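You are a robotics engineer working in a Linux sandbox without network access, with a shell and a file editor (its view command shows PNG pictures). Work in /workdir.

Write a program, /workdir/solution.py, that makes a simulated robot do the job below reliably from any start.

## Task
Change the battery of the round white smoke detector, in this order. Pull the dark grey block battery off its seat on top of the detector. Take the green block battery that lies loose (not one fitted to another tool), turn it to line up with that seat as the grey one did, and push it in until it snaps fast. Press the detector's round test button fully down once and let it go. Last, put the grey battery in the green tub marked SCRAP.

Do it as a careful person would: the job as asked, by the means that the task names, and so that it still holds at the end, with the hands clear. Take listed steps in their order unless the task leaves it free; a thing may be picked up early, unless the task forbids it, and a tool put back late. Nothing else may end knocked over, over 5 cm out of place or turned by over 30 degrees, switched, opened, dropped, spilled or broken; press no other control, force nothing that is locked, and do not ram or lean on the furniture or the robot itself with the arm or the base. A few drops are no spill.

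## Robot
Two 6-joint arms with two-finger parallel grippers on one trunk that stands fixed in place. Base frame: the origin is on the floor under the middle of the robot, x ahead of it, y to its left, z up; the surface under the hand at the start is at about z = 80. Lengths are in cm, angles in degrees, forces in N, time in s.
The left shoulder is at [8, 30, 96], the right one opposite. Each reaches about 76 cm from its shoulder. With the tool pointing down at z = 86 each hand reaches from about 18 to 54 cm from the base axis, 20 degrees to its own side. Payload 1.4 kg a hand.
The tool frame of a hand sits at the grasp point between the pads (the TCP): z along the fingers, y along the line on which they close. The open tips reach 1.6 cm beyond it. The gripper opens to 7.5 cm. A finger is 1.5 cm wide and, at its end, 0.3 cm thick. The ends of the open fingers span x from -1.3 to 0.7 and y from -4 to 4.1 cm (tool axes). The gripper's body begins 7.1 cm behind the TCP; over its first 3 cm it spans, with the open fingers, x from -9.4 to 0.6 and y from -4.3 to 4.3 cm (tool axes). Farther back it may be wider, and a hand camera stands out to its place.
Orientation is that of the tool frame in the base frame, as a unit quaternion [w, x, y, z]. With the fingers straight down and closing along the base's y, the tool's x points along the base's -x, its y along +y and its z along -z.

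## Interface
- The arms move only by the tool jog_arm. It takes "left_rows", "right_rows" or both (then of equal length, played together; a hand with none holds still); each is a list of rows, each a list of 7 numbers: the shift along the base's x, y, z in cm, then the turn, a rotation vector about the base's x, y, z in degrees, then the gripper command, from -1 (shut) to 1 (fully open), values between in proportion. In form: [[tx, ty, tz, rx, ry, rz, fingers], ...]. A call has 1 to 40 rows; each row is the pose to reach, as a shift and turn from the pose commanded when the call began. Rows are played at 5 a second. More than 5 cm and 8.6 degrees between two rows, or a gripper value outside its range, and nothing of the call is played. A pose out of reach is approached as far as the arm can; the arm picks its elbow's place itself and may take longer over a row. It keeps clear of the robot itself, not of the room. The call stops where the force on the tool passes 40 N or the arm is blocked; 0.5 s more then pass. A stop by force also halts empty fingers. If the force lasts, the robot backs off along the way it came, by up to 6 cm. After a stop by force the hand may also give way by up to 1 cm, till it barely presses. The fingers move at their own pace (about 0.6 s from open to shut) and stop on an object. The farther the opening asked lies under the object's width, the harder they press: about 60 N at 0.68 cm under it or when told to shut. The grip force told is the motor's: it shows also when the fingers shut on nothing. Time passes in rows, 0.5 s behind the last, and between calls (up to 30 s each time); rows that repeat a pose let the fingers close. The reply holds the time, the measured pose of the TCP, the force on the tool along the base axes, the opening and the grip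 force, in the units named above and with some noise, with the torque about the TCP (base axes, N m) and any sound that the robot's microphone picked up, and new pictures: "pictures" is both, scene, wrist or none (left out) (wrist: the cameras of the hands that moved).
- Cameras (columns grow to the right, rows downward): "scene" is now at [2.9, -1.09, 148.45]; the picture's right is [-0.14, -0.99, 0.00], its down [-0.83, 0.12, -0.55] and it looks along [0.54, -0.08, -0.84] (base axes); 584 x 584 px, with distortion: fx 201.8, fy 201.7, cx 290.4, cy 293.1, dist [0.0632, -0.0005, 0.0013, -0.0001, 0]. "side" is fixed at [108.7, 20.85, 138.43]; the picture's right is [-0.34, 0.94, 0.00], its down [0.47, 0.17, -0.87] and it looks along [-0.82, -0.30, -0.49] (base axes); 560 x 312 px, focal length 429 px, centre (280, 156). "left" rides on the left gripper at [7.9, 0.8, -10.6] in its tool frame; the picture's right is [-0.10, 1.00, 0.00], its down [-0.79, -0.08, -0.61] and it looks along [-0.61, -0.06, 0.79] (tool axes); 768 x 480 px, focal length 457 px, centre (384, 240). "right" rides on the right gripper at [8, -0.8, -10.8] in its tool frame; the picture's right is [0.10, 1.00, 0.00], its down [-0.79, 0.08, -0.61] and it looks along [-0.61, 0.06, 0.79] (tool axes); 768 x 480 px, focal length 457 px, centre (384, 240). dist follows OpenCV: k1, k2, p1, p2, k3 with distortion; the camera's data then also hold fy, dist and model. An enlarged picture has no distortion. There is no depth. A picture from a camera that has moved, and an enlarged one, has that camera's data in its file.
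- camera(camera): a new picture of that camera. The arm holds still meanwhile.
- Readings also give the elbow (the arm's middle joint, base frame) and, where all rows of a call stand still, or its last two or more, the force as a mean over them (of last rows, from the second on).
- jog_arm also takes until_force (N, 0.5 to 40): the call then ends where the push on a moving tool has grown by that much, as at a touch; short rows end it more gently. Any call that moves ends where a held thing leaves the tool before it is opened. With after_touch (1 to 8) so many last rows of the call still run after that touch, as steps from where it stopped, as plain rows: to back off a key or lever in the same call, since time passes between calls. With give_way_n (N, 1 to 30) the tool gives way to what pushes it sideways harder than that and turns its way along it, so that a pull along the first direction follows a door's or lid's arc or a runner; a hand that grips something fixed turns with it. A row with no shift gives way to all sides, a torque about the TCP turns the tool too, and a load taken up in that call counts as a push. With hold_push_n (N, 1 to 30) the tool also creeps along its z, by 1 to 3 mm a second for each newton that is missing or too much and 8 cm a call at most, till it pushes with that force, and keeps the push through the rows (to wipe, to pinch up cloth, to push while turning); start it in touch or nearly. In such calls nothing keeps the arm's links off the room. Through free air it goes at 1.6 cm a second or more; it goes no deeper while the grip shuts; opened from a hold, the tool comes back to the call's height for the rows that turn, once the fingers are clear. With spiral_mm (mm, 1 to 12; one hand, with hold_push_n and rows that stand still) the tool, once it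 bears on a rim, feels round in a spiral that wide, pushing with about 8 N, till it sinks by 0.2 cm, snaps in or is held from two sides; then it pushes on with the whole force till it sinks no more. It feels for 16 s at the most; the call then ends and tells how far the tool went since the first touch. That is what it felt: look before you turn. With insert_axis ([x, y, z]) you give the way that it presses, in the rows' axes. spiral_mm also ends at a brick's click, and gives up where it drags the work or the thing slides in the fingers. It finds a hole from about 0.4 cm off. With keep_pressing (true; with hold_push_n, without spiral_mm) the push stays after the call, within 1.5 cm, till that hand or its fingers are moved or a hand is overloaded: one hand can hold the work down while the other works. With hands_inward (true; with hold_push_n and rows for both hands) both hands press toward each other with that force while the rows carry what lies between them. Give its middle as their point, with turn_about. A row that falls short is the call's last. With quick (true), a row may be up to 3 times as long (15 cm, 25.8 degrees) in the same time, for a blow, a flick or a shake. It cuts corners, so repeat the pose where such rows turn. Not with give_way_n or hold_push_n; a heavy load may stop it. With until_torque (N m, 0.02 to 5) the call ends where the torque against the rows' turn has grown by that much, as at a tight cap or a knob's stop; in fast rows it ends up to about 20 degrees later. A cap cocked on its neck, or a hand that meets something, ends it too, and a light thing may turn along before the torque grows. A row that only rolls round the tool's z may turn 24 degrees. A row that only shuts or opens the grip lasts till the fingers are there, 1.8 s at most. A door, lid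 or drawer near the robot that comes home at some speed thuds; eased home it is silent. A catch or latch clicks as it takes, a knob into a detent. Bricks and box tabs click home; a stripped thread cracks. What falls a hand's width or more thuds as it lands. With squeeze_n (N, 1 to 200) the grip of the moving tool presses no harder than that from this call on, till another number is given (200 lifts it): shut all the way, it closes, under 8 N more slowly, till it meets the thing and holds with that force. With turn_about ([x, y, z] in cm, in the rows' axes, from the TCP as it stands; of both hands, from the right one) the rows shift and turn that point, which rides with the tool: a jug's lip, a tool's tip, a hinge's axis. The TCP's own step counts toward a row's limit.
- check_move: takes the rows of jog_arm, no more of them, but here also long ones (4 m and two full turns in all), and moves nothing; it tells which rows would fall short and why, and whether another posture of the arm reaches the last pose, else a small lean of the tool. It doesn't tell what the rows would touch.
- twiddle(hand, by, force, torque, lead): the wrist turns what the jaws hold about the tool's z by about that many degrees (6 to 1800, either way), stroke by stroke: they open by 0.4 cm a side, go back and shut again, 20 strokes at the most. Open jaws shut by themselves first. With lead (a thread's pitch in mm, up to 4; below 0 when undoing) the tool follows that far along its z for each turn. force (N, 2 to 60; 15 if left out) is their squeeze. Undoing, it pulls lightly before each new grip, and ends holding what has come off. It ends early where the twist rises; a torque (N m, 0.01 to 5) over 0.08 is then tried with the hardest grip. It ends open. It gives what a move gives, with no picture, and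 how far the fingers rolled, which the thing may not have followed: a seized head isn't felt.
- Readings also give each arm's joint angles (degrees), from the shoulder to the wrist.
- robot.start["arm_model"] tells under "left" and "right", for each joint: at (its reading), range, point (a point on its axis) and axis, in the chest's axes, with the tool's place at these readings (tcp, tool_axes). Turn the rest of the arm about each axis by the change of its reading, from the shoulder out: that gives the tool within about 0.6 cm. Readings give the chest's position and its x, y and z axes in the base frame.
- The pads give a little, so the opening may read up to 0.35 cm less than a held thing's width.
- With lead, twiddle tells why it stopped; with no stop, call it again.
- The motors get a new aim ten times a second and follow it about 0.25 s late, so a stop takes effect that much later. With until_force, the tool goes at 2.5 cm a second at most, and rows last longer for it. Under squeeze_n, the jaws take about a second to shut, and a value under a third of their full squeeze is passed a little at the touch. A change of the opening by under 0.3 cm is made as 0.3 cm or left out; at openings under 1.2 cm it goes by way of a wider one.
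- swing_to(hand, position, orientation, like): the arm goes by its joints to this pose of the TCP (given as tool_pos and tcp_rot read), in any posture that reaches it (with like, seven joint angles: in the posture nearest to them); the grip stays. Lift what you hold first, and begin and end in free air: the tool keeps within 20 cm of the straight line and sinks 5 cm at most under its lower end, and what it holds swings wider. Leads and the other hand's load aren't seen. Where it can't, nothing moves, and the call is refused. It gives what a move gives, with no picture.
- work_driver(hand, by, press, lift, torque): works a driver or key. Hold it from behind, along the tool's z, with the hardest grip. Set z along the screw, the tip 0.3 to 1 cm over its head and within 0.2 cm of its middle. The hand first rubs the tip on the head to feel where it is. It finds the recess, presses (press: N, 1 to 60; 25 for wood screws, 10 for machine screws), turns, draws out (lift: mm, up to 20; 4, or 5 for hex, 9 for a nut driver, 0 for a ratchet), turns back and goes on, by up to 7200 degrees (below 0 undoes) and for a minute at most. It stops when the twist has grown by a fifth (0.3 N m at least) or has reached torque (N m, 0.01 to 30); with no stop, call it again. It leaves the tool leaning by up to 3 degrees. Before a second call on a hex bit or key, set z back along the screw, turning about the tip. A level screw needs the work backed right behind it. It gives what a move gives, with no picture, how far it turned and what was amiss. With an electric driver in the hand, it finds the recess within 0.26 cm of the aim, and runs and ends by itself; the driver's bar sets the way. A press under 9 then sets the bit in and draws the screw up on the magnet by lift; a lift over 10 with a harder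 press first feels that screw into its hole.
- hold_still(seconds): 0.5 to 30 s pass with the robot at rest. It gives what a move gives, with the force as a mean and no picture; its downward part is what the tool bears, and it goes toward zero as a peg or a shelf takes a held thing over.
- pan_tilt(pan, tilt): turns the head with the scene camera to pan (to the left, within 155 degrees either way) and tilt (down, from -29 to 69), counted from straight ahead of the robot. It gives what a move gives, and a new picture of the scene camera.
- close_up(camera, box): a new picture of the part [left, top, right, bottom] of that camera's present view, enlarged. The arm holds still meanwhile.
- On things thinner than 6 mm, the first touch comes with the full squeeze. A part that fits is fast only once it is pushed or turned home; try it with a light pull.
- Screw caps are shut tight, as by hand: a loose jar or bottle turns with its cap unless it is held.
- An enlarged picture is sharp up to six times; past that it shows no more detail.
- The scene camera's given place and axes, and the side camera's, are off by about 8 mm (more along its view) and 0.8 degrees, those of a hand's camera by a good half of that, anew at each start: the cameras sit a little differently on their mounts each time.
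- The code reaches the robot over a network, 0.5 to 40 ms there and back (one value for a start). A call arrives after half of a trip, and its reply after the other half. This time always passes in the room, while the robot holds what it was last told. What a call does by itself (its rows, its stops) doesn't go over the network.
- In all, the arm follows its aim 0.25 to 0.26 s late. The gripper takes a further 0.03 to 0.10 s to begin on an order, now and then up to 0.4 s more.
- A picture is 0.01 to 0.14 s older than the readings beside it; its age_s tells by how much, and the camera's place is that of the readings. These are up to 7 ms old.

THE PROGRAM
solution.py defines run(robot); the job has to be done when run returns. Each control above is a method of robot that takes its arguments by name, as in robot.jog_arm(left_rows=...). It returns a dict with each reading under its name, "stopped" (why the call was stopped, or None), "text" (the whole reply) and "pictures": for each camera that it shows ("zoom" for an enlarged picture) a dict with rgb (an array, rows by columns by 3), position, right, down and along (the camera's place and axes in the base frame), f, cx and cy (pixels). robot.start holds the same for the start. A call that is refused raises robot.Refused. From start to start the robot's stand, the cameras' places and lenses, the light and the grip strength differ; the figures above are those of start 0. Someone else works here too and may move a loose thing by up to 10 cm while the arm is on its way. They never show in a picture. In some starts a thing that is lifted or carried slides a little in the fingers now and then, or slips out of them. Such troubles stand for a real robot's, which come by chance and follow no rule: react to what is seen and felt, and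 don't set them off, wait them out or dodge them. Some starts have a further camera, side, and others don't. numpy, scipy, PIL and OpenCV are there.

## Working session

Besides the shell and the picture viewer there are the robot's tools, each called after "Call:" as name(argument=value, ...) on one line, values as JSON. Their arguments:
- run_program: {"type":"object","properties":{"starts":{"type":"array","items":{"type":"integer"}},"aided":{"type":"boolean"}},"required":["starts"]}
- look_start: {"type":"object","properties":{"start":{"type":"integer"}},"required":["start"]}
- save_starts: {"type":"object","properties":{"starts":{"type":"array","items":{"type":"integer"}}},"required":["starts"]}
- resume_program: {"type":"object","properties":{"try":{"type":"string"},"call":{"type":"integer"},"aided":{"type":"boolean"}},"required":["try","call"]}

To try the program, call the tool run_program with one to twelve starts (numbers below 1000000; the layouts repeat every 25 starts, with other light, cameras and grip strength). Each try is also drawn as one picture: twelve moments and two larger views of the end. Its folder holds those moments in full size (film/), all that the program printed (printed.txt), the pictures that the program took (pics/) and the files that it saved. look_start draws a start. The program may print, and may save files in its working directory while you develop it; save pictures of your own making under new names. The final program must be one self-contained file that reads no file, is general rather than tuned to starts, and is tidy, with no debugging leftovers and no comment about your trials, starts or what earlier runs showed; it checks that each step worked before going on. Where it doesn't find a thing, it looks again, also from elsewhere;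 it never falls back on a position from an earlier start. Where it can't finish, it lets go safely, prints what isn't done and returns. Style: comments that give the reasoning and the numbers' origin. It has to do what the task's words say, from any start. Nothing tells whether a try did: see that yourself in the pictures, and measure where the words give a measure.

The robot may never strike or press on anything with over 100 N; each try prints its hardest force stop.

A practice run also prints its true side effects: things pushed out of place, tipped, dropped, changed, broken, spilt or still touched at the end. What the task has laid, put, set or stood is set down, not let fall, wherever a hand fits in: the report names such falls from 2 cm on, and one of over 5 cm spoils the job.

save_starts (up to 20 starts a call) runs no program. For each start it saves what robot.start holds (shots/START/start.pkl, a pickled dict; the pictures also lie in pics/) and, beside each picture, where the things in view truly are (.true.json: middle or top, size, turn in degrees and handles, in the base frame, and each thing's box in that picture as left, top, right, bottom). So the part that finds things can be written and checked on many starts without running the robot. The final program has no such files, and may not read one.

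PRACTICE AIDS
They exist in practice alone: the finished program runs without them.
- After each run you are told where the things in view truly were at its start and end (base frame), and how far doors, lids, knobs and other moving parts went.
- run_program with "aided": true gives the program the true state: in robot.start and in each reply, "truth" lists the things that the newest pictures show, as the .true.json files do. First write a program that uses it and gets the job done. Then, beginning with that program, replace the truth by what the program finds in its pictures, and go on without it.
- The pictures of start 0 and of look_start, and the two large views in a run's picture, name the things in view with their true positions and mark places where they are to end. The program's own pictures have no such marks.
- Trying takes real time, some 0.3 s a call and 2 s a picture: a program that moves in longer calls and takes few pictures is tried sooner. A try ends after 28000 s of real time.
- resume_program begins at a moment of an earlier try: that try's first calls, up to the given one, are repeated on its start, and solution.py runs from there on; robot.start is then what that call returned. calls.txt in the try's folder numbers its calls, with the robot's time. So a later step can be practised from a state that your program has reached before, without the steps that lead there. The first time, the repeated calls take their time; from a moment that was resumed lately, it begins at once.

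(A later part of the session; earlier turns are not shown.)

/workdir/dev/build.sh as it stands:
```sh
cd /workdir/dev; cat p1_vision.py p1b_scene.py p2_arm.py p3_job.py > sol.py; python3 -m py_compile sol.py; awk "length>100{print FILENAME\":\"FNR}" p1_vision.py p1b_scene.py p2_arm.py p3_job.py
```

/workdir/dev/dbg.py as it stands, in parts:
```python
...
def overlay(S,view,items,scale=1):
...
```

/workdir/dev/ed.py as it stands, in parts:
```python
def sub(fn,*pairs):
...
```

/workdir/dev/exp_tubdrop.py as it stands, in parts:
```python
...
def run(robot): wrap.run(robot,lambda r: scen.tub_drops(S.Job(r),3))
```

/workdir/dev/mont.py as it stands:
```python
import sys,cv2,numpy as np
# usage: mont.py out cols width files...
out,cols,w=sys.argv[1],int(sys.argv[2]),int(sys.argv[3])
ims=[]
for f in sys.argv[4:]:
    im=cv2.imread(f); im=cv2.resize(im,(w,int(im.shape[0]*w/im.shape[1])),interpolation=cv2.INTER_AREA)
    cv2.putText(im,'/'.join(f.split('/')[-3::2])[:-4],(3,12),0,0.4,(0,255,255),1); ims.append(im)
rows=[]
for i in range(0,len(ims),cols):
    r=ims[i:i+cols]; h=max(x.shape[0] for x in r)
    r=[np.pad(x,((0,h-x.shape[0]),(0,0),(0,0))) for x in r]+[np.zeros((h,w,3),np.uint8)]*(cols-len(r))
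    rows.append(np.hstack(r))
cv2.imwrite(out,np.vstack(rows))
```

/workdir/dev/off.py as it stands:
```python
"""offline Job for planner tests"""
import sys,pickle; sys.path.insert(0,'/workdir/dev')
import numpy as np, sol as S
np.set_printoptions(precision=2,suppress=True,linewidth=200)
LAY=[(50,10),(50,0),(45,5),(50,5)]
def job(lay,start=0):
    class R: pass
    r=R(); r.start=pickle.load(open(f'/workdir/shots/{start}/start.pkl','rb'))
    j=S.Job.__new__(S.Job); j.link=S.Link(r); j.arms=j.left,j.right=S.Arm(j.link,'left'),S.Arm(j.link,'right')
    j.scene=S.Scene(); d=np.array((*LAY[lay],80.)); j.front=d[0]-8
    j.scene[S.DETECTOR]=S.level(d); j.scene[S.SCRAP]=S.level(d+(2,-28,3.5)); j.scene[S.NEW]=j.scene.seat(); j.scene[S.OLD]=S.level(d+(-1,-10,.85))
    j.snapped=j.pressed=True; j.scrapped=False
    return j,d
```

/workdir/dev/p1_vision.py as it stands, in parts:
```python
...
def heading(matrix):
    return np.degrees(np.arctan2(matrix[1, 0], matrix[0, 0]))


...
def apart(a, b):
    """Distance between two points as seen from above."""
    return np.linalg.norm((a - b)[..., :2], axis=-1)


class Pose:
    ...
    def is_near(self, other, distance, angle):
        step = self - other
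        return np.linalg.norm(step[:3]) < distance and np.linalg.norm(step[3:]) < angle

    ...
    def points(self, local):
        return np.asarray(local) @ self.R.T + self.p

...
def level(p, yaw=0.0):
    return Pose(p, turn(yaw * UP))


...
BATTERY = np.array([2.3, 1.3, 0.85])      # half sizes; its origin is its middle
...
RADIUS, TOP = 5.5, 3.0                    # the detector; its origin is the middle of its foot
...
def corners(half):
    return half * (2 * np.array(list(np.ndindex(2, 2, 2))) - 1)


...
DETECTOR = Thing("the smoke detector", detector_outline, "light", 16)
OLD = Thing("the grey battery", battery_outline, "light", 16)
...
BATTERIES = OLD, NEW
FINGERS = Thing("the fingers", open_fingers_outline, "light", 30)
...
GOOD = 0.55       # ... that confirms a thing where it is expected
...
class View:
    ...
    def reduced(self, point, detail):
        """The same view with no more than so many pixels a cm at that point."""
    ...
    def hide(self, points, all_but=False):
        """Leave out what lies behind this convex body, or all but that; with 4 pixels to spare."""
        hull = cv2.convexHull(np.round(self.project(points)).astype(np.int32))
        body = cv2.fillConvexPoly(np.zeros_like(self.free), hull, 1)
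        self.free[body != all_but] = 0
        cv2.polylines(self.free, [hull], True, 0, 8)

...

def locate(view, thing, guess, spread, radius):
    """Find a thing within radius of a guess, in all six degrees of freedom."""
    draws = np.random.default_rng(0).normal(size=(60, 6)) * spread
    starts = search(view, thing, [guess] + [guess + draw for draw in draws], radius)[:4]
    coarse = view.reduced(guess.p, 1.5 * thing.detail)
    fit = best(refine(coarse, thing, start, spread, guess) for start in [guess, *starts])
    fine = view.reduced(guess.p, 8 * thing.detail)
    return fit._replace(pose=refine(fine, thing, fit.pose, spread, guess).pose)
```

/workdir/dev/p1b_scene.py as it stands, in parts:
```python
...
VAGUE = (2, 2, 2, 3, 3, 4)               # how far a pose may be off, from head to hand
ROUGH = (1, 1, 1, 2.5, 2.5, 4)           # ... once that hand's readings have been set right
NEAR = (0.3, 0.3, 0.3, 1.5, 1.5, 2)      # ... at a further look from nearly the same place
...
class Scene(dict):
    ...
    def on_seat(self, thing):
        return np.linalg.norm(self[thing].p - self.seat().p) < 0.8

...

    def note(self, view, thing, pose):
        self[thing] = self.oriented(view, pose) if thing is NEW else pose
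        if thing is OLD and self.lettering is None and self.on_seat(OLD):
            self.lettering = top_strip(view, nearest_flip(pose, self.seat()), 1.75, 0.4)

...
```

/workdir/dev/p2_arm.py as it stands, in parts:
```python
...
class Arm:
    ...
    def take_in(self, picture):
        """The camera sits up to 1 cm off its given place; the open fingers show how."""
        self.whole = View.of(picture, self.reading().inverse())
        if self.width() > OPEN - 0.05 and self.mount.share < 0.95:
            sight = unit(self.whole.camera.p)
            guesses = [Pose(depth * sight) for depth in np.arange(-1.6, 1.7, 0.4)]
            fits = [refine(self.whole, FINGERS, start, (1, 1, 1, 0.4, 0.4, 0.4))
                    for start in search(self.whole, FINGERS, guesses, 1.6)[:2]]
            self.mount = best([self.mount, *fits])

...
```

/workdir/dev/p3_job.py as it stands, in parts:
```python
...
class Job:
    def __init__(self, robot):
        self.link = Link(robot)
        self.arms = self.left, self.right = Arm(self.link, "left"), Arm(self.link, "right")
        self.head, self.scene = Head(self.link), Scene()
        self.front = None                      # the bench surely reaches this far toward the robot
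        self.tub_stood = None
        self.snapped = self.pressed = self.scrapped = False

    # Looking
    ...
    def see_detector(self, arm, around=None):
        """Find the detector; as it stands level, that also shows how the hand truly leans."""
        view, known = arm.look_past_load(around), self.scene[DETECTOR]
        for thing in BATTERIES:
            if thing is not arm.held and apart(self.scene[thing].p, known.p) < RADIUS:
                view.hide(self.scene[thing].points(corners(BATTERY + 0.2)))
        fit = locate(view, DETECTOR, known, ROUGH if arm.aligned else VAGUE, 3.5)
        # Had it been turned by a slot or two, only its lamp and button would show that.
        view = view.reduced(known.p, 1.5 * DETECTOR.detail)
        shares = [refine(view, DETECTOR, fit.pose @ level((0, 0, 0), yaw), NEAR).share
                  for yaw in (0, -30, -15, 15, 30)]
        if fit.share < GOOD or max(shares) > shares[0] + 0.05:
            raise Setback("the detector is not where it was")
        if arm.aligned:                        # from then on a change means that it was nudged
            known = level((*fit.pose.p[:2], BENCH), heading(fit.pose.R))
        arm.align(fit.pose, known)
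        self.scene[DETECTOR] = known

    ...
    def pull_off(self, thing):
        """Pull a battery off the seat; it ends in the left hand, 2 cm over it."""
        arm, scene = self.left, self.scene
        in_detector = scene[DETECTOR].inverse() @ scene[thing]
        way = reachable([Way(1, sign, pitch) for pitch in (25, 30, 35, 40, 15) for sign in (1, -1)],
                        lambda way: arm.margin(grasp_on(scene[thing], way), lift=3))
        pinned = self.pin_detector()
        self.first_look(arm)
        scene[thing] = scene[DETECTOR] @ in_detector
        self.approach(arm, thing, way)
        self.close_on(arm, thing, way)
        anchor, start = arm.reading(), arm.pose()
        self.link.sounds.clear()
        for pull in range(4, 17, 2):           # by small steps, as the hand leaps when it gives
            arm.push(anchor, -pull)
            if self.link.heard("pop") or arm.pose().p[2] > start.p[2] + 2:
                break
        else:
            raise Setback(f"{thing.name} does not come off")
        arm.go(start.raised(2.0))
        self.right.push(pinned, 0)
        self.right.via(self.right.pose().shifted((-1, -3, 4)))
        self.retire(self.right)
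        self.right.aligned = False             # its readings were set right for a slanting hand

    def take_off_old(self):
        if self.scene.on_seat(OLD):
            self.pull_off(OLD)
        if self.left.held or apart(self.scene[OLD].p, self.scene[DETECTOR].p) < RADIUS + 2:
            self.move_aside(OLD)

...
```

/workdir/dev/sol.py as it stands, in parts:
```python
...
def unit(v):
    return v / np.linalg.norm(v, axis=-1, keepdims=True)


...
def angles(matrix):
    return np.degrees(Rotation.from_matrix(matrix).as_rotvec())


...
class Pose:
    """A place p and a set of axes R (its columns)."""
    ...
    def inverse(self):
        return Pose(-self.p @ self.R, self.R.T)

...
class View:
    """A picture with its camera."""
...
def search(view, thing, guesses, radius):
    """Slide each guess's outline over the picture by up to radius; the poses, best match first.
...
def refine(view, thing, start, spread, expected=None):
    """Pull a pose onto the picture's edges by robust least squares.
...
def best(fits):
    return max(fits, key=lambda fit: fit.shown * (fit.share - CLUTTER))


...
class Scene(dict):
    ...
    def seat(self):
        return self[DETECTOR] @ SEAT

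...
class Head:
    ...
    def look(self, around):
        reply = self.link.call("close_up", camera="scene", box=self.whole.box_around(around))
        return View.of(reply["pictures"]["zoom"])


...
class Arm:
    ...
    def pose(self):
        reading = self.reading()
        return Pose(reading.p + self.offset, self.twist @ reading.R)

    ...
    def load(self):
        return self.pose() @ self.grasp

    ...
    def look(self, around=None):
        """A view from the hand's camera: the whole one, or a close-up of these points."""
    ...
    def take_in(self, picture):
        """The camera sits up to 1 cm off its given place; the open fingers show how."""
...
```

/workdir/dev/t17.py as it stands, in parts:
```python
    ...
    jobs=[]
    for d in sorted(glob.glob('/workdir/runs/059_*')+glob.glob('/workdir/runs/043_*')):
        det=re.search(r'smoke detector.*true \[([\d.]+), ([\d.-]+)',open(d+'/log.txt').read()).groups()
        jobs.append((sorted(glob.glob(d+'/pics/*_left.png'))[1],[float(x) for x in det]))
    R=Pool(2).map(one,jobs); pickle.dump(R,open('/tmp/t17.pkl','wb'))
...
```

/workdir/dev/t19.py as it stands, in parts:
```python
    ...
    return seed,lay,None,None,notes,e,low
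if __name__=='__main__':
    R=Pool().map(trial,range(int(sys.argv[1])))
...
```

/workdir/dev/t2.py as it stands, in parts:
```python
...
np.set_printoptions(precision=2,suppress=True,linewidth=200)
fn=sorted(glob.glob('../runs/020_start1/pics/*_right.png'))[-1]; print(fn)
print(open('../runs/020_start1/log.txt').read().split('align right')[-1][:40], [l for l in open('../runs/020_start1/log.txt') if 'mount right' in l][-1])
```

Call:
save_starts(starts=[112,113,114])

```text
shots/112: start.pkl, pics/000_scene.true.json, pics/000_right.true.json, pics/000_left.true.json, pics/000_side.true.json
shots/113: start.pkl, pics/000_scene.true.json, pics/000_right.true.json, pics/000_left.true.json, pics/000_side.true.json
shots/114: start.pkl, pics/000_scene.true.json, pics/000_right.true.json, pics/000_left.true.json, pics/000_side.true.json
```

```bash
cd /workdir; for d in runs/05[9]* runs/06[0-7]*; do [ -f $d/log.txt ] && for a in left right; do echo -n "$d "; grep "mount $a" $d/log.txt | tail -1 | sed 's/.*mount//'; done; done | sort -k3 -n | head -24
cat > /tmp/t.py <<'EOF'
import sys,pickle; sys.path.insert(0,'/workdir/dev')
import numpy as np, sol as S, off, dbg, cv2
ims=[]
for st in (112,113):
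    j,d=off.job(0,st)
    for a in j.arms:
        print(st,a.name,a.mount.share,a.mount.pose.p,S.angles(a.mount.pose.R))
        im=dbg.overlay(S,a.whole,[(S.FINGERS,a.mount.pose)],2)[300:960,250:1300]
        cv2.imwrite(f'/workdir/view/m{st}{a.name}.jpg',im)
EOF
python3 /tmp/t.py; python3 dev/mont.py view/a.jpg 2 900 view/m112left.jpg view/m112right.jpg view/m113left.jpg view/m113right.jpg
```

```text
runs/061_start83  left 0.68 [ 0.72 -0.11  0.35] [0.4 3.2 0.3]
runs/062_start83  left 0.68 [ 0.72 -0.11  0.35] [0.4 3.2 0.3]
runs/063_start83  left 0.68 [ 0.72 -0.11  0.35] [0.4 3.2 0.3]
runs/059_start62  left 0.78 [ 1.   -0.03 -0.33] [0.3 2.  0.2]
runs/059_start69  left 0.78 [ 0.35  0.01 -1.27] [ 0.3 -1.9 -0.1]
runs/061_start92  right 0.81 [-0.28 -0.64 -0.18] [ 2.1 -1.8  2.1]
runs/067_start112  left 0.82 [-0.16  0.64 -0.46] [-2.  -1.5 -1.8]
runs/059_start60  left 0.85 [-0.56 -0.47 -0.24] [ 2.  -2.   1.1]
runs/064_start95  left 0.85 [0.27 0.52 0.1 ] [-1.8  0.9 -1.4]
runs/061_start85  right 0.87 [ 0.65 -0.25  0.21] [1.  2.3 0.6]
runs/064_start96  left 0.87 [-0.12 -0.15 -0.79] [ 0.7 -2.1  0.5]
runs/063_start86  left 0.88 [ 0.63  0.14 -0.21] [-0.3  1.4 -0.5]
runs/061_start88  right 0.89 [ 0.54  0.31 -0.01] [-1.2  1.5 -1. ]
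runs/062_start85  right 0.89 [ 0.64 -0.25  0.19] [1.  2.3 0.6]
runs/062_start88  right 0.89 [ 0.55  0.33 -0.03] [-1.2  1.5 -1. ]
runs/059_start65  left 0.90 [ 0.22  0.34 -0.21] [-0.7  0.3 -1.1]
runs/062_start86  left 0.90 [ 0.61  0.15 -0.26] [-0.2  1.1 -0.6]
runs/059_start58  right 0.91 [ 1.08  0.17 -0.91] [-0.8  1.1 -1.1]
runs/061_start86  left 0.91 [ 0.61  0.15 -0.25] [-0.2  1.1 -0.6]
runs/059_start61  right 0.93 [-0.1  -0.18  0.74] [0.5 1.  0.6]
runs/060_start72  right 0.94 [-0.05 -0.31  0.52] [0.6 0.4 0.8]
runs/066_start98  right 0.95 [ 0.69 -0.05 -0.58] [-0.3  0.1  0.2]
runs/059_start61  left 0.96 [ 0.49  0.18 -1.33] [ 0.1 -1.3 -0.5]
runs/059_start64  right 0.96 [-0.17 -0.06 -0.54] [ 0.3 -1.  -0. ]
112 left 0.8164556962025317 [-0.16  0.64 -0.46] [-2.   -1.53 -1.84]
112 right 0.9177215189873418 [-0.21  0.14 -0.23] [-0.4  -0.87 -0.6 ]
113 left 1.0 [-0.53 -0.03  0.38] [-0.3  -0.4   0.24]
113 right 0.7848101265822784 [ 0.55  0.26 -0.72] [-1.01  0.09 -1.03]
```

View /workdir/view/a.jpg

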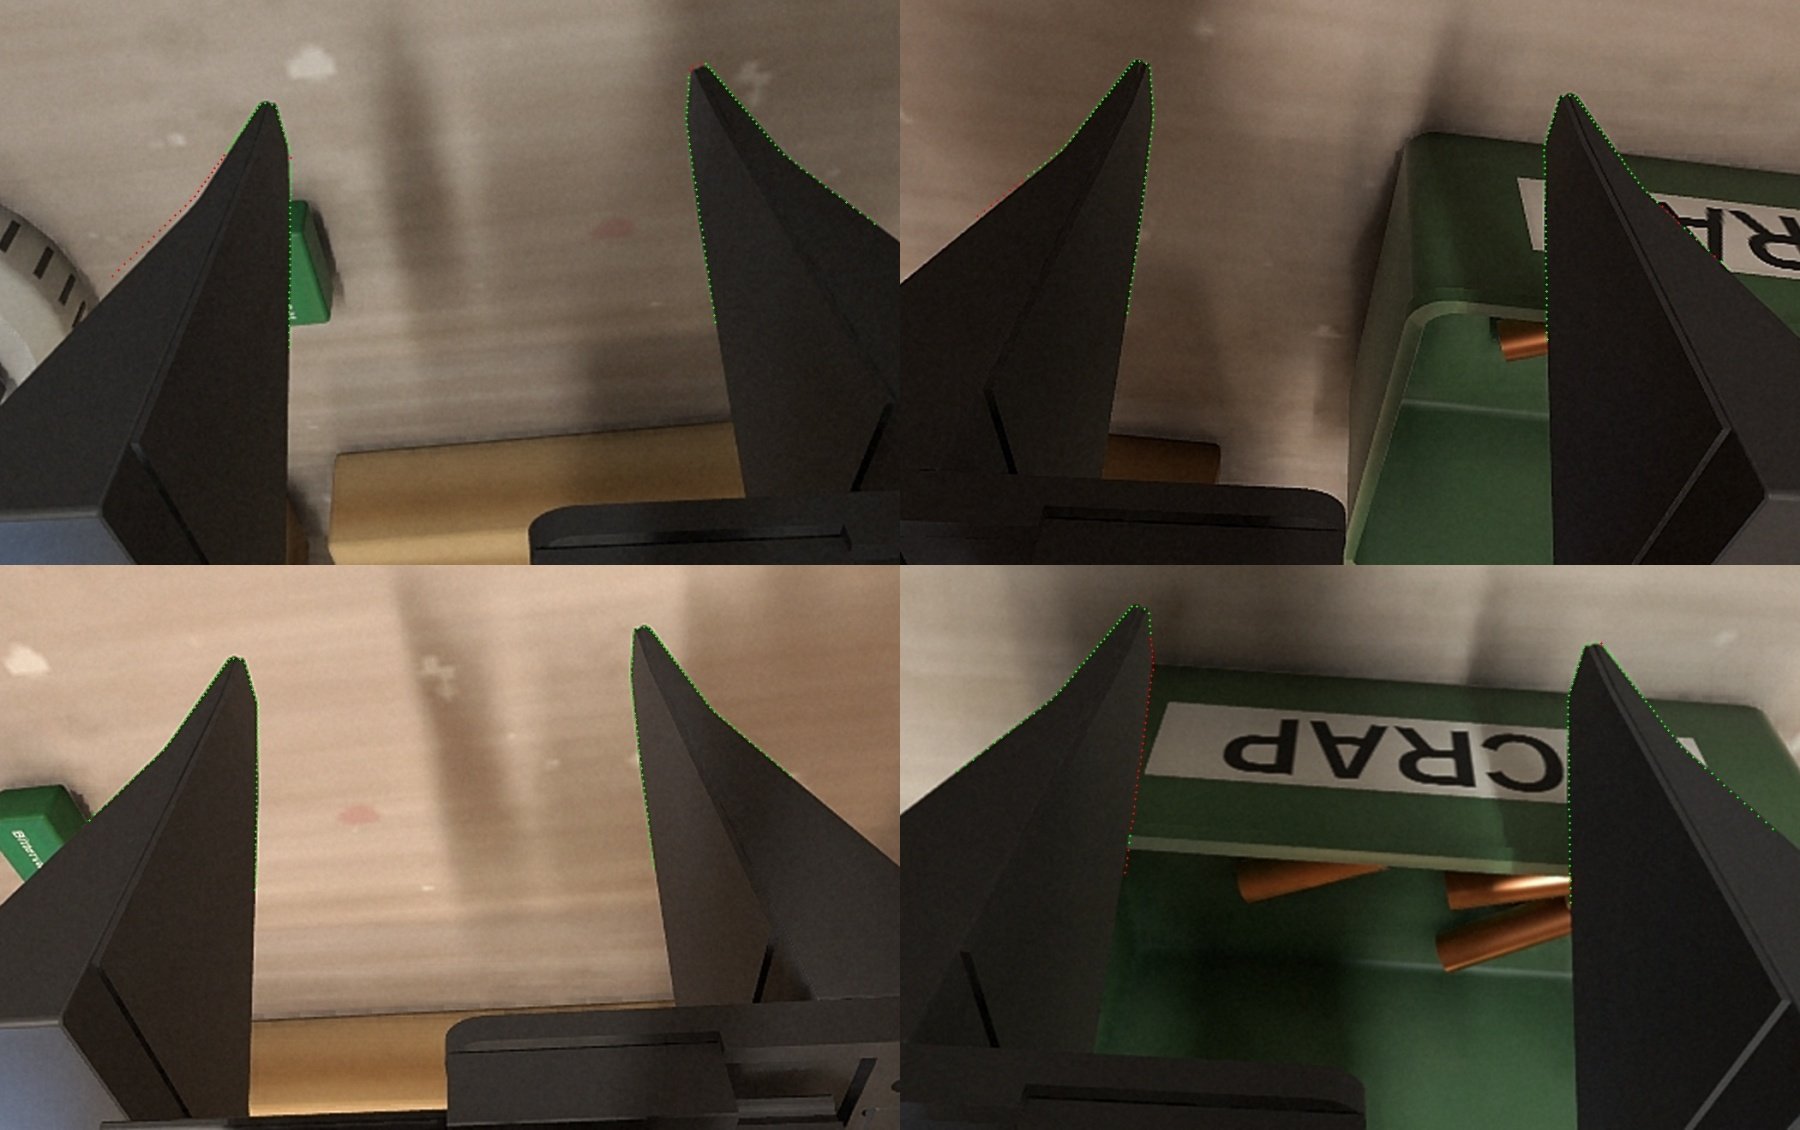

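```bash
cd /workdir; cat > /tmp/t.py <<'EOF'
import sys,pickle,glob,json,os; sys.path.insert(0,'/workdir/dev')
import numpy as np, sol as S, off, dbg, cv2
from scipy.spatial.transform import Rotation
rows=[]
for f in sorted(glob.glob('/workdir/shots/*/start.pkl')):
    st=pickle.load(open(f,'rb'))
    for n in ('left','right'):
        w,x,y,z=st[n+'_tcp_rot']; T=S.Pose(st[n+'_tool_pos'],Rotation.from_quat([x,y,z,w]).as_matrix())
        V=S.View.of(st['pictures'][n],T.inverse())
        sight=S.unit(V.camera.p); G=[S.Pose(d*sight) for d in np.arange(-1.6,1.7,.4)]
        starts=S.search(V,S.FINGERS,G,1.6)[:2]
        a=S.best([S.refine(V,S.FINGERS,s,(1,1,1,.4,.4,.4)) for s in starts])
        b=S.best([S.refine(V,S.FINGERS,s,(1,1,1,.4,.4,.4),S.Pose()) for s in starts])
        c=S.best([S.refine(V,S.FINGERS,S.Pose(s.p),(1,1,1,.4,.4,.4),S.Pose()) for s in starts])
        rows.append([a.share,b.share,c.share,*(a.pose-S.Pose()),*(b.pose-S.Pose()),*(c.pose-S.Pose())])
        if min(a.share,b.share,c.share)<.86: print(f.split('/')[-2],n,np.array(rows[-1][:15]))
R=np.array(rows); print('mean share',R[:,:3].mean(0).round(3)); print('mean',R[:,3:].mean(0)); print('std',R[:,3:].std(0))
EOF
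python3 /tmp/t.py
```

```text
1 right [ 0.66  0.8   0.8   1.05  0.02 -0.66 -0.17  1.74 -0.35  1.05  0.01 -0.75  0.35  0.36 -0.25]
112 left [ 0.82  1.    1.   -0.16  0.64 -0.46 -2.   -1.53 -1.84 -0.18  0.73 -0.49 -0.11 -0.27  0.04]
113 right [ 0.78  0.79  0.79  0.55  0.26 -0.72 -1.01  0.09 -1.03  0.57  0.3  -0.76 -0.14 -0.16  0.02]
13 right [ 0.77  0.77  0.77  0.11 -0.25 -0.14  0.58  0.2   0.53  0.1  -0.27 -0.13  0.11  0.19 -0.09]
16 right [ 0.78  0.96  0.96 -0.07 -0.32  0.59  1.26  1.77  0.89 -0.05 -0.38  0.62 -0.17 -0.17 -0.02]
17 right [ 0.82  0.84  0.84 -0.18  0.15 -0.37 -0.28 -1.07 -0.4  -0.15  0.16 -0.35  0.01 -0.05 -0.05]
21 right [ 0.72  0.79  0.79 -0.03  0.46 -0.52 -1.42 -0.75 -1.45 -0.01  0.53 -0.5  -0.25 -0.08  0.27]
24 right [ 0.8   0.81  0.81  0.42  0.09 -0.14 -0.52  0.66 -0.34  0.43  0.11 -0.18 -0.07  0.05  0.15]
25 right [ 0.78  0.98  0.98  0.24 -0.71  0.01  2.18  0.88  2.24  0.26 -0.82  0.03 -0.12  0.07  0.26]
26 right [ 0.66  0.77  0.77 -0.4  -0.2  -0.19  0.44 -1.11  0.45 -0.41 -0.19 -0.05 -0.2   0.14  0.04]
3 right [ 0.84  0.96  0.96  0.33 -0.35  0.34  1.48  1.8   1.09  0.32 -0.41  0.35  0.19  0.3   0.  ]
30 right [ 0.65  0.82  0.82  0.32 -0.46  0.51  1.98  2.37  1.01  0.3  -0.53  0.55  0.45  0.12 -0.28]
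34 right [ 0.83  0.82  0.82  0.14  0.11 -0.33 -0.39 -0.27 -0.19  0.15  0.12 -0.33 -0.17 -0.1   0.09]
35 right [ 0.85  0.99  0.99  0.38  0.41 -0.07 -1.42  1.4  -1.18  0.41  0.48 -0.07  0.1  -0.19 -0.05]
38 right [ 0.79  0.78  0.78  0.02  0.28  0.27 -1.2   0.61 -0.71  0.03  0.31  0.21 -0.46  0.12  0.22]
39 left [ 0.84  1.    1.    0.34  0.03  0.44 -0.19  1.69  0.05  0.3   0.03  0.44 -0.14 -0.13  0.13]
5 right [ 0.84  0.83  0.83 -0.28  0.02  0.64  0.11  0.44  0.04 -0.29  0.02  0.63  0.09  0.03  0.04]
55 right [ 0.63  0.82  0.82 -0.52  0.83  0.49 -2.39 -1.   -2.03 -0.52  0.93  0.39  0.08 -0.11 -0.06]
9 right [ 0.72  0.82  0.82 -0.46  0.41  0.1  -1.34 -1.15 -0.81 -0.43  0.45  0.05 -0.26 -0.1   0.08]
mean share [0.93 0.96 0.96]
mean [-0.02  0.   -0.02  0.01  0.   -0.02 -0.02  0.   -0.02  0.03 -0.   -0.   -0.02  0.   -0.02  0.03 -0.   -0.  ]
std [0.42 0.27 0.4  0.83 0.89 0.75 0.42 0.31 0.4  0.23 0.16 0.15 0.42 0.31 0.4  0.23 0.16 0.15]
```

```bash
cd /workdir/dev; for d in ../runs/059* ../runs/06[0-7]*; do [ -f $d/log.txt ] && for a in left right; do grep "align $a" $d/log.txt | head -1 | sed 's/.*\] \[//; s/\]//' ; done; done | awk '{print ($3<0?-$3:$3)}' | sort -n | tail -8 | tr '\n' ' '
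cat > /tmp/e.py <<'EOF'
from ed import sub
sub('p1_vision.py','''def locate(view, thing, guess, spread, radius):
    """Find a thing within radius of a guess, in all six degrees of freedom."""
    draws = np.random.default_rng(0).normal(size=(60, 6)) * spread
    starts = search(view, thing, [guess] + [guess + draw for draw in draws], radius)[:4]
    coarse = view.reduced(guess.p, 1.5 * thing.detail)
    fit = best(refine(coarse, thing, start, spread, guess) for start in [guess, *starts])
    fine = view.reduced(guess.p, 8 * thing.detail)
    return fit._replace(pose=refine(fine, thing, fit.pose, spread, guess).pose)
''','''def polish(view, thing, starts, spread, guess):
    """The best fit from these starts: judged at a set detail, then placed at the picture's own."""
    coarse = view.reduced(guess.p, 1.5 * thing.detail)
    fit = best(refine(coarse, thing, start, spread, guess) for start in starts)
    fine = view.reduced(guess.p, 8 * thing.detail)
    return fit._replace(pose=refine(fine, thing, fit.pose, spread, guess).pose)


def locate(view, thing, guess, spread, radius):
    """Find a thing within radius of a guess, in all six degrees of freedom."""
    draws = np.random.default_rng(0).normal(size=(60, 6)) * spread
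    starts = search(view, thing, [guess] + [guess + draw for draw in draws], radius)[:4]
    return polish(view, thing, [guess, *starts], spread, guess)
''')
sub('p2_arm.py','''            fits = [refine(self.whole, FINGERS, start, (1, 1, 1, 0.4, 0.4, 0.4))
''','''            fits = [refine(self.whole, FINGERS, start, (1, 1, 1, 0.4, 0.4, 0.4), Pose())
''')
sub('p1b_scene.py','''    def note(self, view, thing, pose):
''','''    def fit_detector(self, view, held, spread):
        """Fit the detector near where it was, in a hand's view.

        Its slots repeat every 15 degrees. Lamp, button and a battery on top tell one from the
        next; where they are hidden, the turn nearest to the known one wins.
        """
        def agreement(pose):
            shares = [refine(coarse, thing, pose @ place, NEAR).share
                      for thing, place in {DETECTOR: Pose(), **on_top}.items()]
            return sum(shares) - abs(heading(known.R.T @ pose.R)) / 300

        known = self[DETECTOR]
        on_top = {thing: known.inverse() @ self[thing] for thing in BATTERIES
                  if thing is not held and apart(self[thing].p, known.p) < RADIUS}
        coarse = view.reduced(known.p, 1.5 * DETECTOR.detail)
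        found = locate(view, DETECTOR, known, spread, 3.5).pose
        found = max((found @ level((0, 0, 0), yaw) for yaw in range(-30, 31, 15)), key=agreement)
        for place in on_top.values():
            view.hide((found @ place).points(corners(BATTERY + 0.2)))
        return polish(view, DETECTOR, [found], spread, known)

    def note(self, view, thing, pose):
''')
sub('p3_job.py','''        for thing in BATTERIES:
            if thing is not arm.held and apart(self.scene[thing].p, known.p) < RADIUS:
                view.hide(self.scene[thing].points(corners(BATTERY + 0.2)))
        fit = locate(view, DETECTOR, known, ROUGH if arm.aligned else VAGUE, 3.5)
        # Had it been turned by a slot or two, only its lamp and button would show that.
        view = view.reduced(known.p, 1.5 * DETECTOR.detail)
        shares = [refine(view, DETECTOR, fit.pose @ level((0, 0, 0), yaw), NEAR).share
                  for yaw in (0, -30, -15, 15, 30)]
        if fit.share < GOOD or max(shares) > shares[0] + 0.05:
            raise''','''        fit = self.scene.fit_detector(view, arm.held, ROUGH if arm.aligned else VAGUE)
        if fit.share < GOOD or not fit.pose.is_near(known, 6, 14):     # more than an arm is off
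            raise''')
sub('p3_job.py','''        self.snapped = self.pressed = self.scrapped = False
''','''        self.pulled = self.snapped = self.pressed = self.scrapped = False
''')
sub('p3_job.py','''        self.link.sounds.clear()
        for pull in range(4, 17, 2): ''','''        self.link.sounds.clear()
        self.pulled = True
        for pull in range(4, 17, 2): ''')
sub('p3_job.py','''        if self.scene.on_seat(OLD):
            self.pull_off(OLD)
''','''        if self.scene.on_seat(OLD) or not self.pulled:         # it is fast, however it seems to lie
            self.pull_off(OLD)
''')
EOF
PYTHONPATH=. python3 /tmp/e.py; sh build.sh; sed -i 's/j.snapped=j.pressed=True; j.scrapped=False/j.pulled=j.snapped=j.pressed=True; j.scrapped=False/' off.py; grep -n "pulled" *.py | head; ls ../runs/067_start112/pics/*true* | head -3; grep -n "def resumed" -A14 wrap.py | head -20
```

```text
4.2 4.4 4.4 4.5 4.5 4.6 5.4 9.5 off.py:12:    j.pulled=j.snapped=j.pressed=True; j.scrapped=False
p3_job.py:109:        self.pulled = self.snapped = self.pressed = self.scrapped = False
p3_job.py:536:        self.pulled = True
p3_job.py:550:        if self.scene.on_seat(OLD) or not self.pulled:         # it is fast, however it seems to lie
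sol.py:1106:        self.pulled = self.snapped = self.pressed = self.scrapped = False
sol.py:1533:        self.pulled = True
sol.py:1547:        if self.scene.on_seat(OLD) or not self.pulled:         # it is fast, however it seems to lie
sol_v1.py:638:PIN_FORCE = 18.0      # on the detector while the battery is pulled; that comes off at about 9 N
82:def resumed(robot,start,opening=(7.5,7.5),mounts=None):
83-    """a Job on a resumed try"""
84-    s0=pickle.load(open(f'/workdir/shots/{start}/start.pkl','rb'))
85-    st=dict(robot.start)
86-    if 'left_tool_pos' not in st: st=dict(robot.hold_still(seconds=0.5))
87-    class Fake:
88-        def __getattr__(s,n): return s0 if n=='start' else getattr(robot,n)
89-    j=S.Job(Fake())
90-    j.link.readings={**s0,**st}
91-    for arm,o in zip(j.arms,opening): arm.aim=arm.reading(); arm.opening=o
92-    return j
93-
94-def letter(j):
95-    """take the print from the parked grey battery"""
96-    j.survey(); p=j.scene[S.OLD]; v=j.head.look(p.p+S.corners(np.array([11.,15,1])))ls: cannot access '../runs/067_start112/pics/*true*': No such file or directory
```

```bash
cd /workdir/dev; cat > t20.py <<'EOF'
"""slot aliasing test on saved first looks"""
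import sys,pickle,glob,json,os,re,time; sys.path.insert(0,'/workdir/dev')
import numpy as np, sol as S, off, cv2
from multiprocessing import Pool
from scipy.spatial.transform import Rotation as Rot
def pic(f):
    d=json.load(open(f[:-4]+'.json')); d['rgb']=cv2.imread(f)[:,:,::-1].copy(); return d
def one(run):
    st=int(run.split('start')[-1]); k=st%25; lay=1 if k==24 else k%4
    j,d=off.job(lay); out=[]; rng=np.random.default_rng(st)
    nominal={a.name:a.whole.camera for a in j.arms}
    def put(a,p,w):
        T=S.View.of(p).camera@nominal[a.name].inverse(); q=Rot.from_matrix(T.R).as_quat()
        j.link.readings={**j.link.readings,a.name+'_tool_pos':list(T.p),a.name+'_tcp_rot':[q[3],*q[:3]],a.name+'_width':w}
    for a in j.arms:
        p=pic(f'{run}/pics/000_{a.name}.png'); put(a,p,7.5); a.mount=S.Fit(S.Pose(),0,0); a.take_in(p)
    R=sorted(glob.glob(run+'/pics/*_right.png'))[1:3]; L=sorted(glob.glob(run+'/pics/*_left.png'))[1:2]
    for a,f,w in ((j.right,R[0],7.5),(j.right,R[1],0.),(j.left,L[0],7.5)):
        p=pic(f); put(a,p,w); j.link.call=lambda c,**k: {'pictures':{a.name:p}}
        def setk(K): j.scene[S.DETECTOR]=K; j.scene[S.OLD]=j.scene.seat(); j.scene[S.NEW]=K@S.level((0,13,.85))
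        setk(S.level(d)); ref=j.scene.fit_detector(a.look(),None,S.VAGUE)
        bs=S.refine(a.look(),S.OLD,ref.pose@S.SEAT,S.NEAR)
        res=[]
        for yaw in (-9,9):
            K=S.level(np.r_[ref.pose.p[:2]+rng.normal(0,1.2,2),ref.pose.p[2]+rng.normal(0,.8)],S.heading(ref.pose.R)+yaw); setk(K)
            t=time.time(); new=j.scene.fit_detector(a.look(),None,S.VAGUE); t=time.time()-t
            v=a.look(); v.hide(j.scene[S.OLD].points(S.corners(S.BATTERY+.2))); old=S.locate(v,S.DETECTOR,K,S.VAGUE,3.5)
            res.append((S.heading(ref.pose.R.T@old.pose.R),S.heading(ref.pose.R.T@new.pose.R),np.linalg.norm(new.pose.p-ref.pose.p),new.share,t))
        out.append((run[-12:],f[-13:],ref.share,bs.share,bs.shown,S.heading(ref.pose.R),np.array(res)))
    return out
if __name__=='__main__':
    runs=sorted(glob.glob('/workdir/runs/059_*')+glob.glob('/workdir/runs/06[01567]_*'))
    O=sum(Pool().map(one,runs),[])
    for k,n in enumerate(('right','right pin','left')):
        A=np.concatenate([o[6] for o in O[k::3]]); print(n,len(A),'old aliased',(abs(A[:,0])>7).sum(),'new aliased',(abs(A[:,1])>7).sum(),'max dpos',A[:,2].max().round(2),'min share',A[:,3].min().round(2),'time',A[:,4].mean().round(2),'min battery share',min(o[3] for o in O[k::3]))
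    for o in O:
        if (abs(o[6][:,1])>7).any() or o[3]<.7 or o[6][:,2].max()>.3 or o[6][:,3].min()<.62: print(o[:2],np.array(o[2:6]),o[6].ravel())
EOF
time OMP_NUM_THREADS=1 OPENBLAS_NUM_THREADS=1 python3 t20.py
```

```text
right 110 old aliased 24 new aliased 0 max dpos 0.03 min share 0.83 time 0.85 min battery share 0.9272727272727272
right pin 110 old aliased 67 new aliased 31 max dpos 11.12 min share 0.0 time 0.63 min battery share 0.5714285714285714
left 110 old aliased 40 new aliased 0 max dpos 0.01 min share 0.72 time 0.83 min battery share 0.8636363636363636
('/059_start59', '017_right.png') [0.78 0.99 0.75 1.62] [-10.01  -7.08   9.22   0.     0.55   5.64  -7.1    7.63   0.     0.63]
('/059_start60', '017_right.png') [0.85 1.   0.4  0.68] [-11.16  -3.     7.19   0.     0.49   4.34   4.37   9.36   0.     0.49]
('/059_start61', '017_right.png') [ 0.87  1.    0.35 -1.78] [-9.68 -9.68  9.5   0.    0.47 10.28 10.28 11.12  0.    0.53]
('/059_start63', '017_right.png') [0.78 0.97 0.53 2.33] [ -9.83 -13.74   9.81   0.     0.51   8.53   9.74   8.86   0.     0.48]
('/059_start65', '017_right.png') [ 0.8   1.    0.47 -0.12] [-14.98  -0.05   0.     0.8    0.72   6.42  13.24   6.95   0.     0.46]
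('/059_start66', '017_right.png') [ 0.83  0.99  0.79 -2.38] [-8.26 -0.1   0.01  0.84  0.69 12.02 -6.3   7.64  0.    0.62]
('/059_start67', '017_right.png') [ 0.86  0.98  0.45 -1.23] [-0.05 -0.05  0.    0.86  0.81  4.82  3.44  7.55  0.    0.44]
('/059_start69', '017_right.png') [0.84 0.96 0.67 2.28] [-9.58 21.02  9.92  0.    0.49  0.03  0.04  0.    0.84  0.78]
('/060_start72', '017_right.png') [0.84 1.   0.55 0.2 ] [-12.7   -1.88   7.79   0.     0.53  14.99   0.04   0.     0.86   0.71]
('/060_start73', '017_right.png') [ 0.82  0.98  0.53 -0.77] [-14.98  -0.05   0.     0.82   0.63  14.98   7.13   8.21   0.     0.47]
('/060_start74', '017_right.png') [ 0.81  1.    0.53 -0.47] [-14.97  -0.05   0.     0.81   0.7    4.31   4.14   9.85   0.     0.58]
('/060_start75', '017_right.png') [0.8  1.   0.48 0.23] [ -6.2  -23.23   6.92   0.     0.67   0.06   0.05   0.     0.8    0.68]
('/060_start76', '017_right.png') [0.8  1.   0.6  0.77] [-9.81 21.57  7.81  0.    0.57 14.96  0.04  0.    0.78  0.67]
('/060_start78', '017_right.png') [ 0.8   1.    0.57 -1.01] [-13.33 -16.36   8.86   0.     0.43  14.96   0.03   0.     0.8    0.75]
('/060_start79', '017_right.png') [ 0.    0.57  0.25 14.49] [-17.14  16.87   2.61   0.     0.48   9.02   7.31   2.76   0.     0.63]
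('/060_start81', '017_right.png') [0.78 0.94 0.62 0.82] [-13.21 -12.44   8.09   0.     0.53   5.9    4.17   9.45   0.     0.42]
('/061_start84', '017_right.png') [0.78 1.   0.52 2.  ] [-0.01 -0.03  0.    0.77  0.71  7.15  7.15  7.59  0.    0.45]
('/061_start85', '017_right.png') [0.88 1.   0.37 0.92] [-8.45 -8.45  6.94  0.    0.64 14.95  0.06  0.    0.89  0.76]
('/061_start86', '017_right.png') [ 0.86  1.    0.39 -1.59] [-11.63 -12.46   9.14   0.     0.5   14.83   0.05   0.     0.86   0.76]
('/061_start87', '017_right.png') [ 0.79  0.69  0.73 -0.51] [-11.01 -13.73   7.93   0.     0.48  14.94   0.04   0.     0.79   0.76]
('/061_start88', '017_right.png') [0.83 1.   0.55 2.37] [ -9.74 -10.48   9.5    0.     0.47  15.01   0.05   0.01   0.82   0.66]
('/061_start89', '017_right.png') [0.86 1.   0.57 1.77] [-11.93  -6.31   7.67   0.45   0.68  14.94   0.05   0.     0.87   0.78]
('/061_start90', '017_right.png') [ 0.85  1.    0.45 -0.11] [-11.46 -14.59  10.24   0.     0.47   6.16   8.13   6.33   0.     0.66]
('/061_start93', '017_right.png') [0.75 1.   0.58 1.84] [-11.38 -13.54   6.04   0.     0.47   6.49   3.35   6.83   0.     0.5 ]
('065_start100', '018_right.png') [0.82 1.   0.45 0.07] [-12.2   -3.12   7.34   0.     0.46   7.03   4.3    6.85   0.     0.5 ]
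('065_start101', '018_right.png') [0.79 0.98 0.51 1.08] [-11.22 -13.75  10.35   0.     0.48   9.44   5.49   9.41   0.     0.46]
('065_start102', '018_right.png') [ 0.83  0.97  0.65 -1.41] [-0.09 -0.07  0.01  0.84  0.8   4.52  7.6   8.05  0.    0.49]
('065_start106', '018_right.png') [0.81 1.   0.5  0.74] [-10.35 -14.78   8.11   0.     0.47  14.93   0.07   0.01   0.81   0.75]
('065_start108', '017_right.png') [0.81 1.   0.55 0.46] [-14.99  -0.05   0.     0.8    0.66   7.56   7.38   8.12   0.     0.43]
('065_start109', '018_right.png') [0.77 1.   0.63 1.99] [-0.02 -0.02  0.    0.77  0.7   5.26  9.    7.4   0.    0.44]
('/065_start98', '018_right.png') [ 0.8   0.71  0.7  -1.28] [-14.95  -0.04   0.     0.8    0.61   6.49   6.49   9.29   0.     0.35]
('/065_start99', '017_right.png') [ 0.82  1.    0.51 -0.69] [-0.05 -0.06  0.    0.82  0.66  4.18  9.92  7.38  0.    0.58]
('/066_start98', '018_right.png') [ 0.79  1.    0.58 -1.2 ] [-14.96  -0.03   0.     0.78   0.6    6.23   6.23   9.22   0.     0.39]
('067_start110', '017_right.png') [0.89 1.   0.37 0.57] [-11.15  -3.94   5.68   0.     0.47  14.92   0.06   0.01   0.89   0.71]
('067_start113', '017_right.png') [0.78 1.   0.5  2.26] [ -9.15 -11.59  11.08   0.     0.43  14.98   0.04   0.     0.79   0.65]
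('/067_start87', '018_right.png') [ 0.81  0.78  0.71 -0.5 ] [-11.91 -13.73   7.93   0.     0.43  14.94   0.04   0.     0.81   0.67]
real	5m11.661s
user	10m0.266s
sys	0m6.286s
```

```bash
cd /workdir/dev; sed -e 's/for a,f,w in ((j.right,R\[0\],7.5),(j.right,R\[1\],0.),(j.left,L\[0\],7.5)):/for a,f,w in ((j.right,R[0],7.5),(j.right,R[1],0.)):/' -e 's/setk(S.level(d)); ref=j.scene.fit_detector(a.look(),None,S.VAGUE)/setk(S.level(d) if w else ref.pose); ref=j.scene.fit_detector(a.look(),None,S.VAGUE if w else S.ROUGH)\n        if w: continue/' -e 's/for yaw in (-9,9):/for yaw in (-3,3,0):/' -e 's/K=S.level(np.r_\[ref.pose.p\[:2\]+rng.normal(0,1.2,2),ref.pose.p\[2\]+rng.normal(0,.8)\],S.heading(ref.pose.R)+yaw)/K=ref.pose+np.r_[rng.normal(0,.5,3),rng.normal(0,1.2,2),yaw]/' -e 's/new=j.scene.fit_detector(a.look(),None,S.VAGUE)/new=j.scene.fit_detector(a.look(),None,S.ROUGH)/' -e 's/old=S.locate(v,S.DETECTOR,K,S.VAGUE,3.5)/old=S.locate(v,S.DETECTOR,K,S.ROUGH,3.5)/' -e "s/enumerate(('right','right pin','left'))/enumerate(('right pin',))/; s/O\[k::3\]/O/g" t20.py > t21.py; time OMP_NUM_THREADS=1 OPENBLAS_NUM_THREADS=1 python3 t21.py; grep -v "elbow\|parklag" ../runs/067_start113/log.txt | sed -n '/DROPPED/,$p' | head -24 | cut -c1-215
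```

```text
right pin 165 old aliased 0 new aliased 0 max dpos 0.03 min share 0.73 time 0.73 min battery share 0.6753246753246753
('/061_start87', '017_right.png') [ 0.79  0.69  0.73 -0.5 ] [0.02 0.01 0.   0.79 0.8  0.03 0.05 0.01 0.79 0.79 0.03 0.03 0.   0.79 0.81]
('/065_start98', '018_right.png') [ 0.8   0.68  0.7  -1.27] [-0.02 -0.01  0.    0.8   0.74  0.02  0.01  0.    0.8   0.71 -0.   -0.    0.    0.8   0.71]
[75 t104] >> --- DROPPED at 2.1 0.0 [53.9, -28.1, 81.2] y-4.0 t0
PIPES ([([49.1, -31.0, 81.1], -80.0), ([49.2, -24.0, 81.1], -90.0), ([51.2, -31.5, 81.2], -74.0), ([52.2, -23.9, 81.1], -72.0), ([55.2, -23.9, 81.1], -54.0)], '[52.0, -28.0, 83.5] y-90.0 t0')
[75 t104] let_go []
[75 t104] survey []
[77 t104]   above smoke detector 0.96/1.00 [51.53  0.61 80.  ] [ 0.   0.  -0.9] | true [50.1, 0.2, 81.5] y0.0 t0 o016
[78 t104]   above scrap tub 1.00/1.00 [ 52.84 -27.52  83.5 ] [ 0.   0.  -0.9] | true [52.0, -28.0, 83.5] y-90.0 t0 o017
[79 t104]   above grey battery 0.10/1.00 [41.45 -6.56 80.85] [ -0.    0.  -90.3] | true [53.9, -28.1, 81.2] y-4.0 t0 o018
[79 t104] peer_into_tub []
[81 t111]   mount right 1.00 [ 0.6   0.27 -0.76] [-0.9 -0.3 -0.8]
[81 t111]   locate scrap tub 1.00/0.28 [ 53.27 -27.54  83.82] [ 2.5 -0.1 -1. ] d [ 0.4 -0.   0.3  2.5 -0.2 -0.2] | true [52.0, -28.0, 83.5] y-90.0 t0 o019
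[81 t111]     align right [ 1.19  1.16 -0.19] [-2.4 -1.7 -2.2]
[81 t111]   locate grey battery 0.65/1.00 [ 55.15 -26.96  81.25] [ 4.8  0.2 -4.9] d [-0.   0.2  0.   5.3  1.  -5.1] | true [53.9, -28.1, 81.2] y-4.0 t0 o020
[81 t111]   locate grey battery 0.81/1.00 [ 55.26 -27.17  81.21] [97.4 -7.5  4.2] d [ 0.1 -0.  -0.   8.1 -6.5 -2.2] | true [53.9, -28.1, 81.2] y-4.0 t0 o021
[81 t111]   locate grey battery 0.67/1.00 [ 55.14 -26.95  81.27] [ 5.4  0.5 -5.1] d [0.1 0.2 0.1 5.9 0.7 4.8] | true [53.9, -28.1, 81.2] y-4.0 t0 o022
[81 t111]   locate grey battery 0.82/1.00 [ 55.25 -27.16  81.21] [97.5 -7.6  4. ] d [ 0.2 -0.  -0.   7.4 -7.3  7.7] | true [53.9, -28.1, 81.2] y-4.0 t0 o023
[81 t111]     find_in_tub True [ 55.17 -27.02  81.6 ] [53.9, -28.1, 81.2] y-4.0 t0
[83 t116]   above green battery 1.00/1.00 [51.66 13.47 80.85] [ 0.  -0.  -0.5] | true [50.0, 13.0, 80.8] y0.0 t0 o024
[83 t116]     oriented [51.66 13.47 80.85] [ 0.  -0.  -0.5] ['0.98*0.74', '0.71*0.74', '-', '-']
[83 t116] scrap_old []
[83 t116] take ['right', 'the grey battery', <function Job.scrap_old.<locals>.<lambda> at 0x7f6cd7eb6480>]
[83 t116] pick ['right', 'the grey battery', (0, -1, 10, -10)]
[85 t121]   mount right 1.00 [ 0.6   0.27 -0.76] [-0.9 -0.3 -0.8]
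[85 t121]   locate grey battery 0.61/1.00 [ 55.53 -26.62  81.47] [89.6 -3.1 -2.8] d [ 0.4  0.4 -0.1 -0.4 -0.2 -1.6] | true [53.9, -28.1, 81.2] y-4.0 t0 o025
[85 t121]   locate grey battery 0.84/1.00 [ 55.52 -26.88  81.5 ] [105.9  -4.4  -2.3] d [ 0.3  0.1 -0.1 15.9 -1.6 -1.9] | true [53.9, -28.1, 81.2] y-4.0 t0 o026
real	2m46.153s
user	5m22.649s
sys	0m3.428s
```

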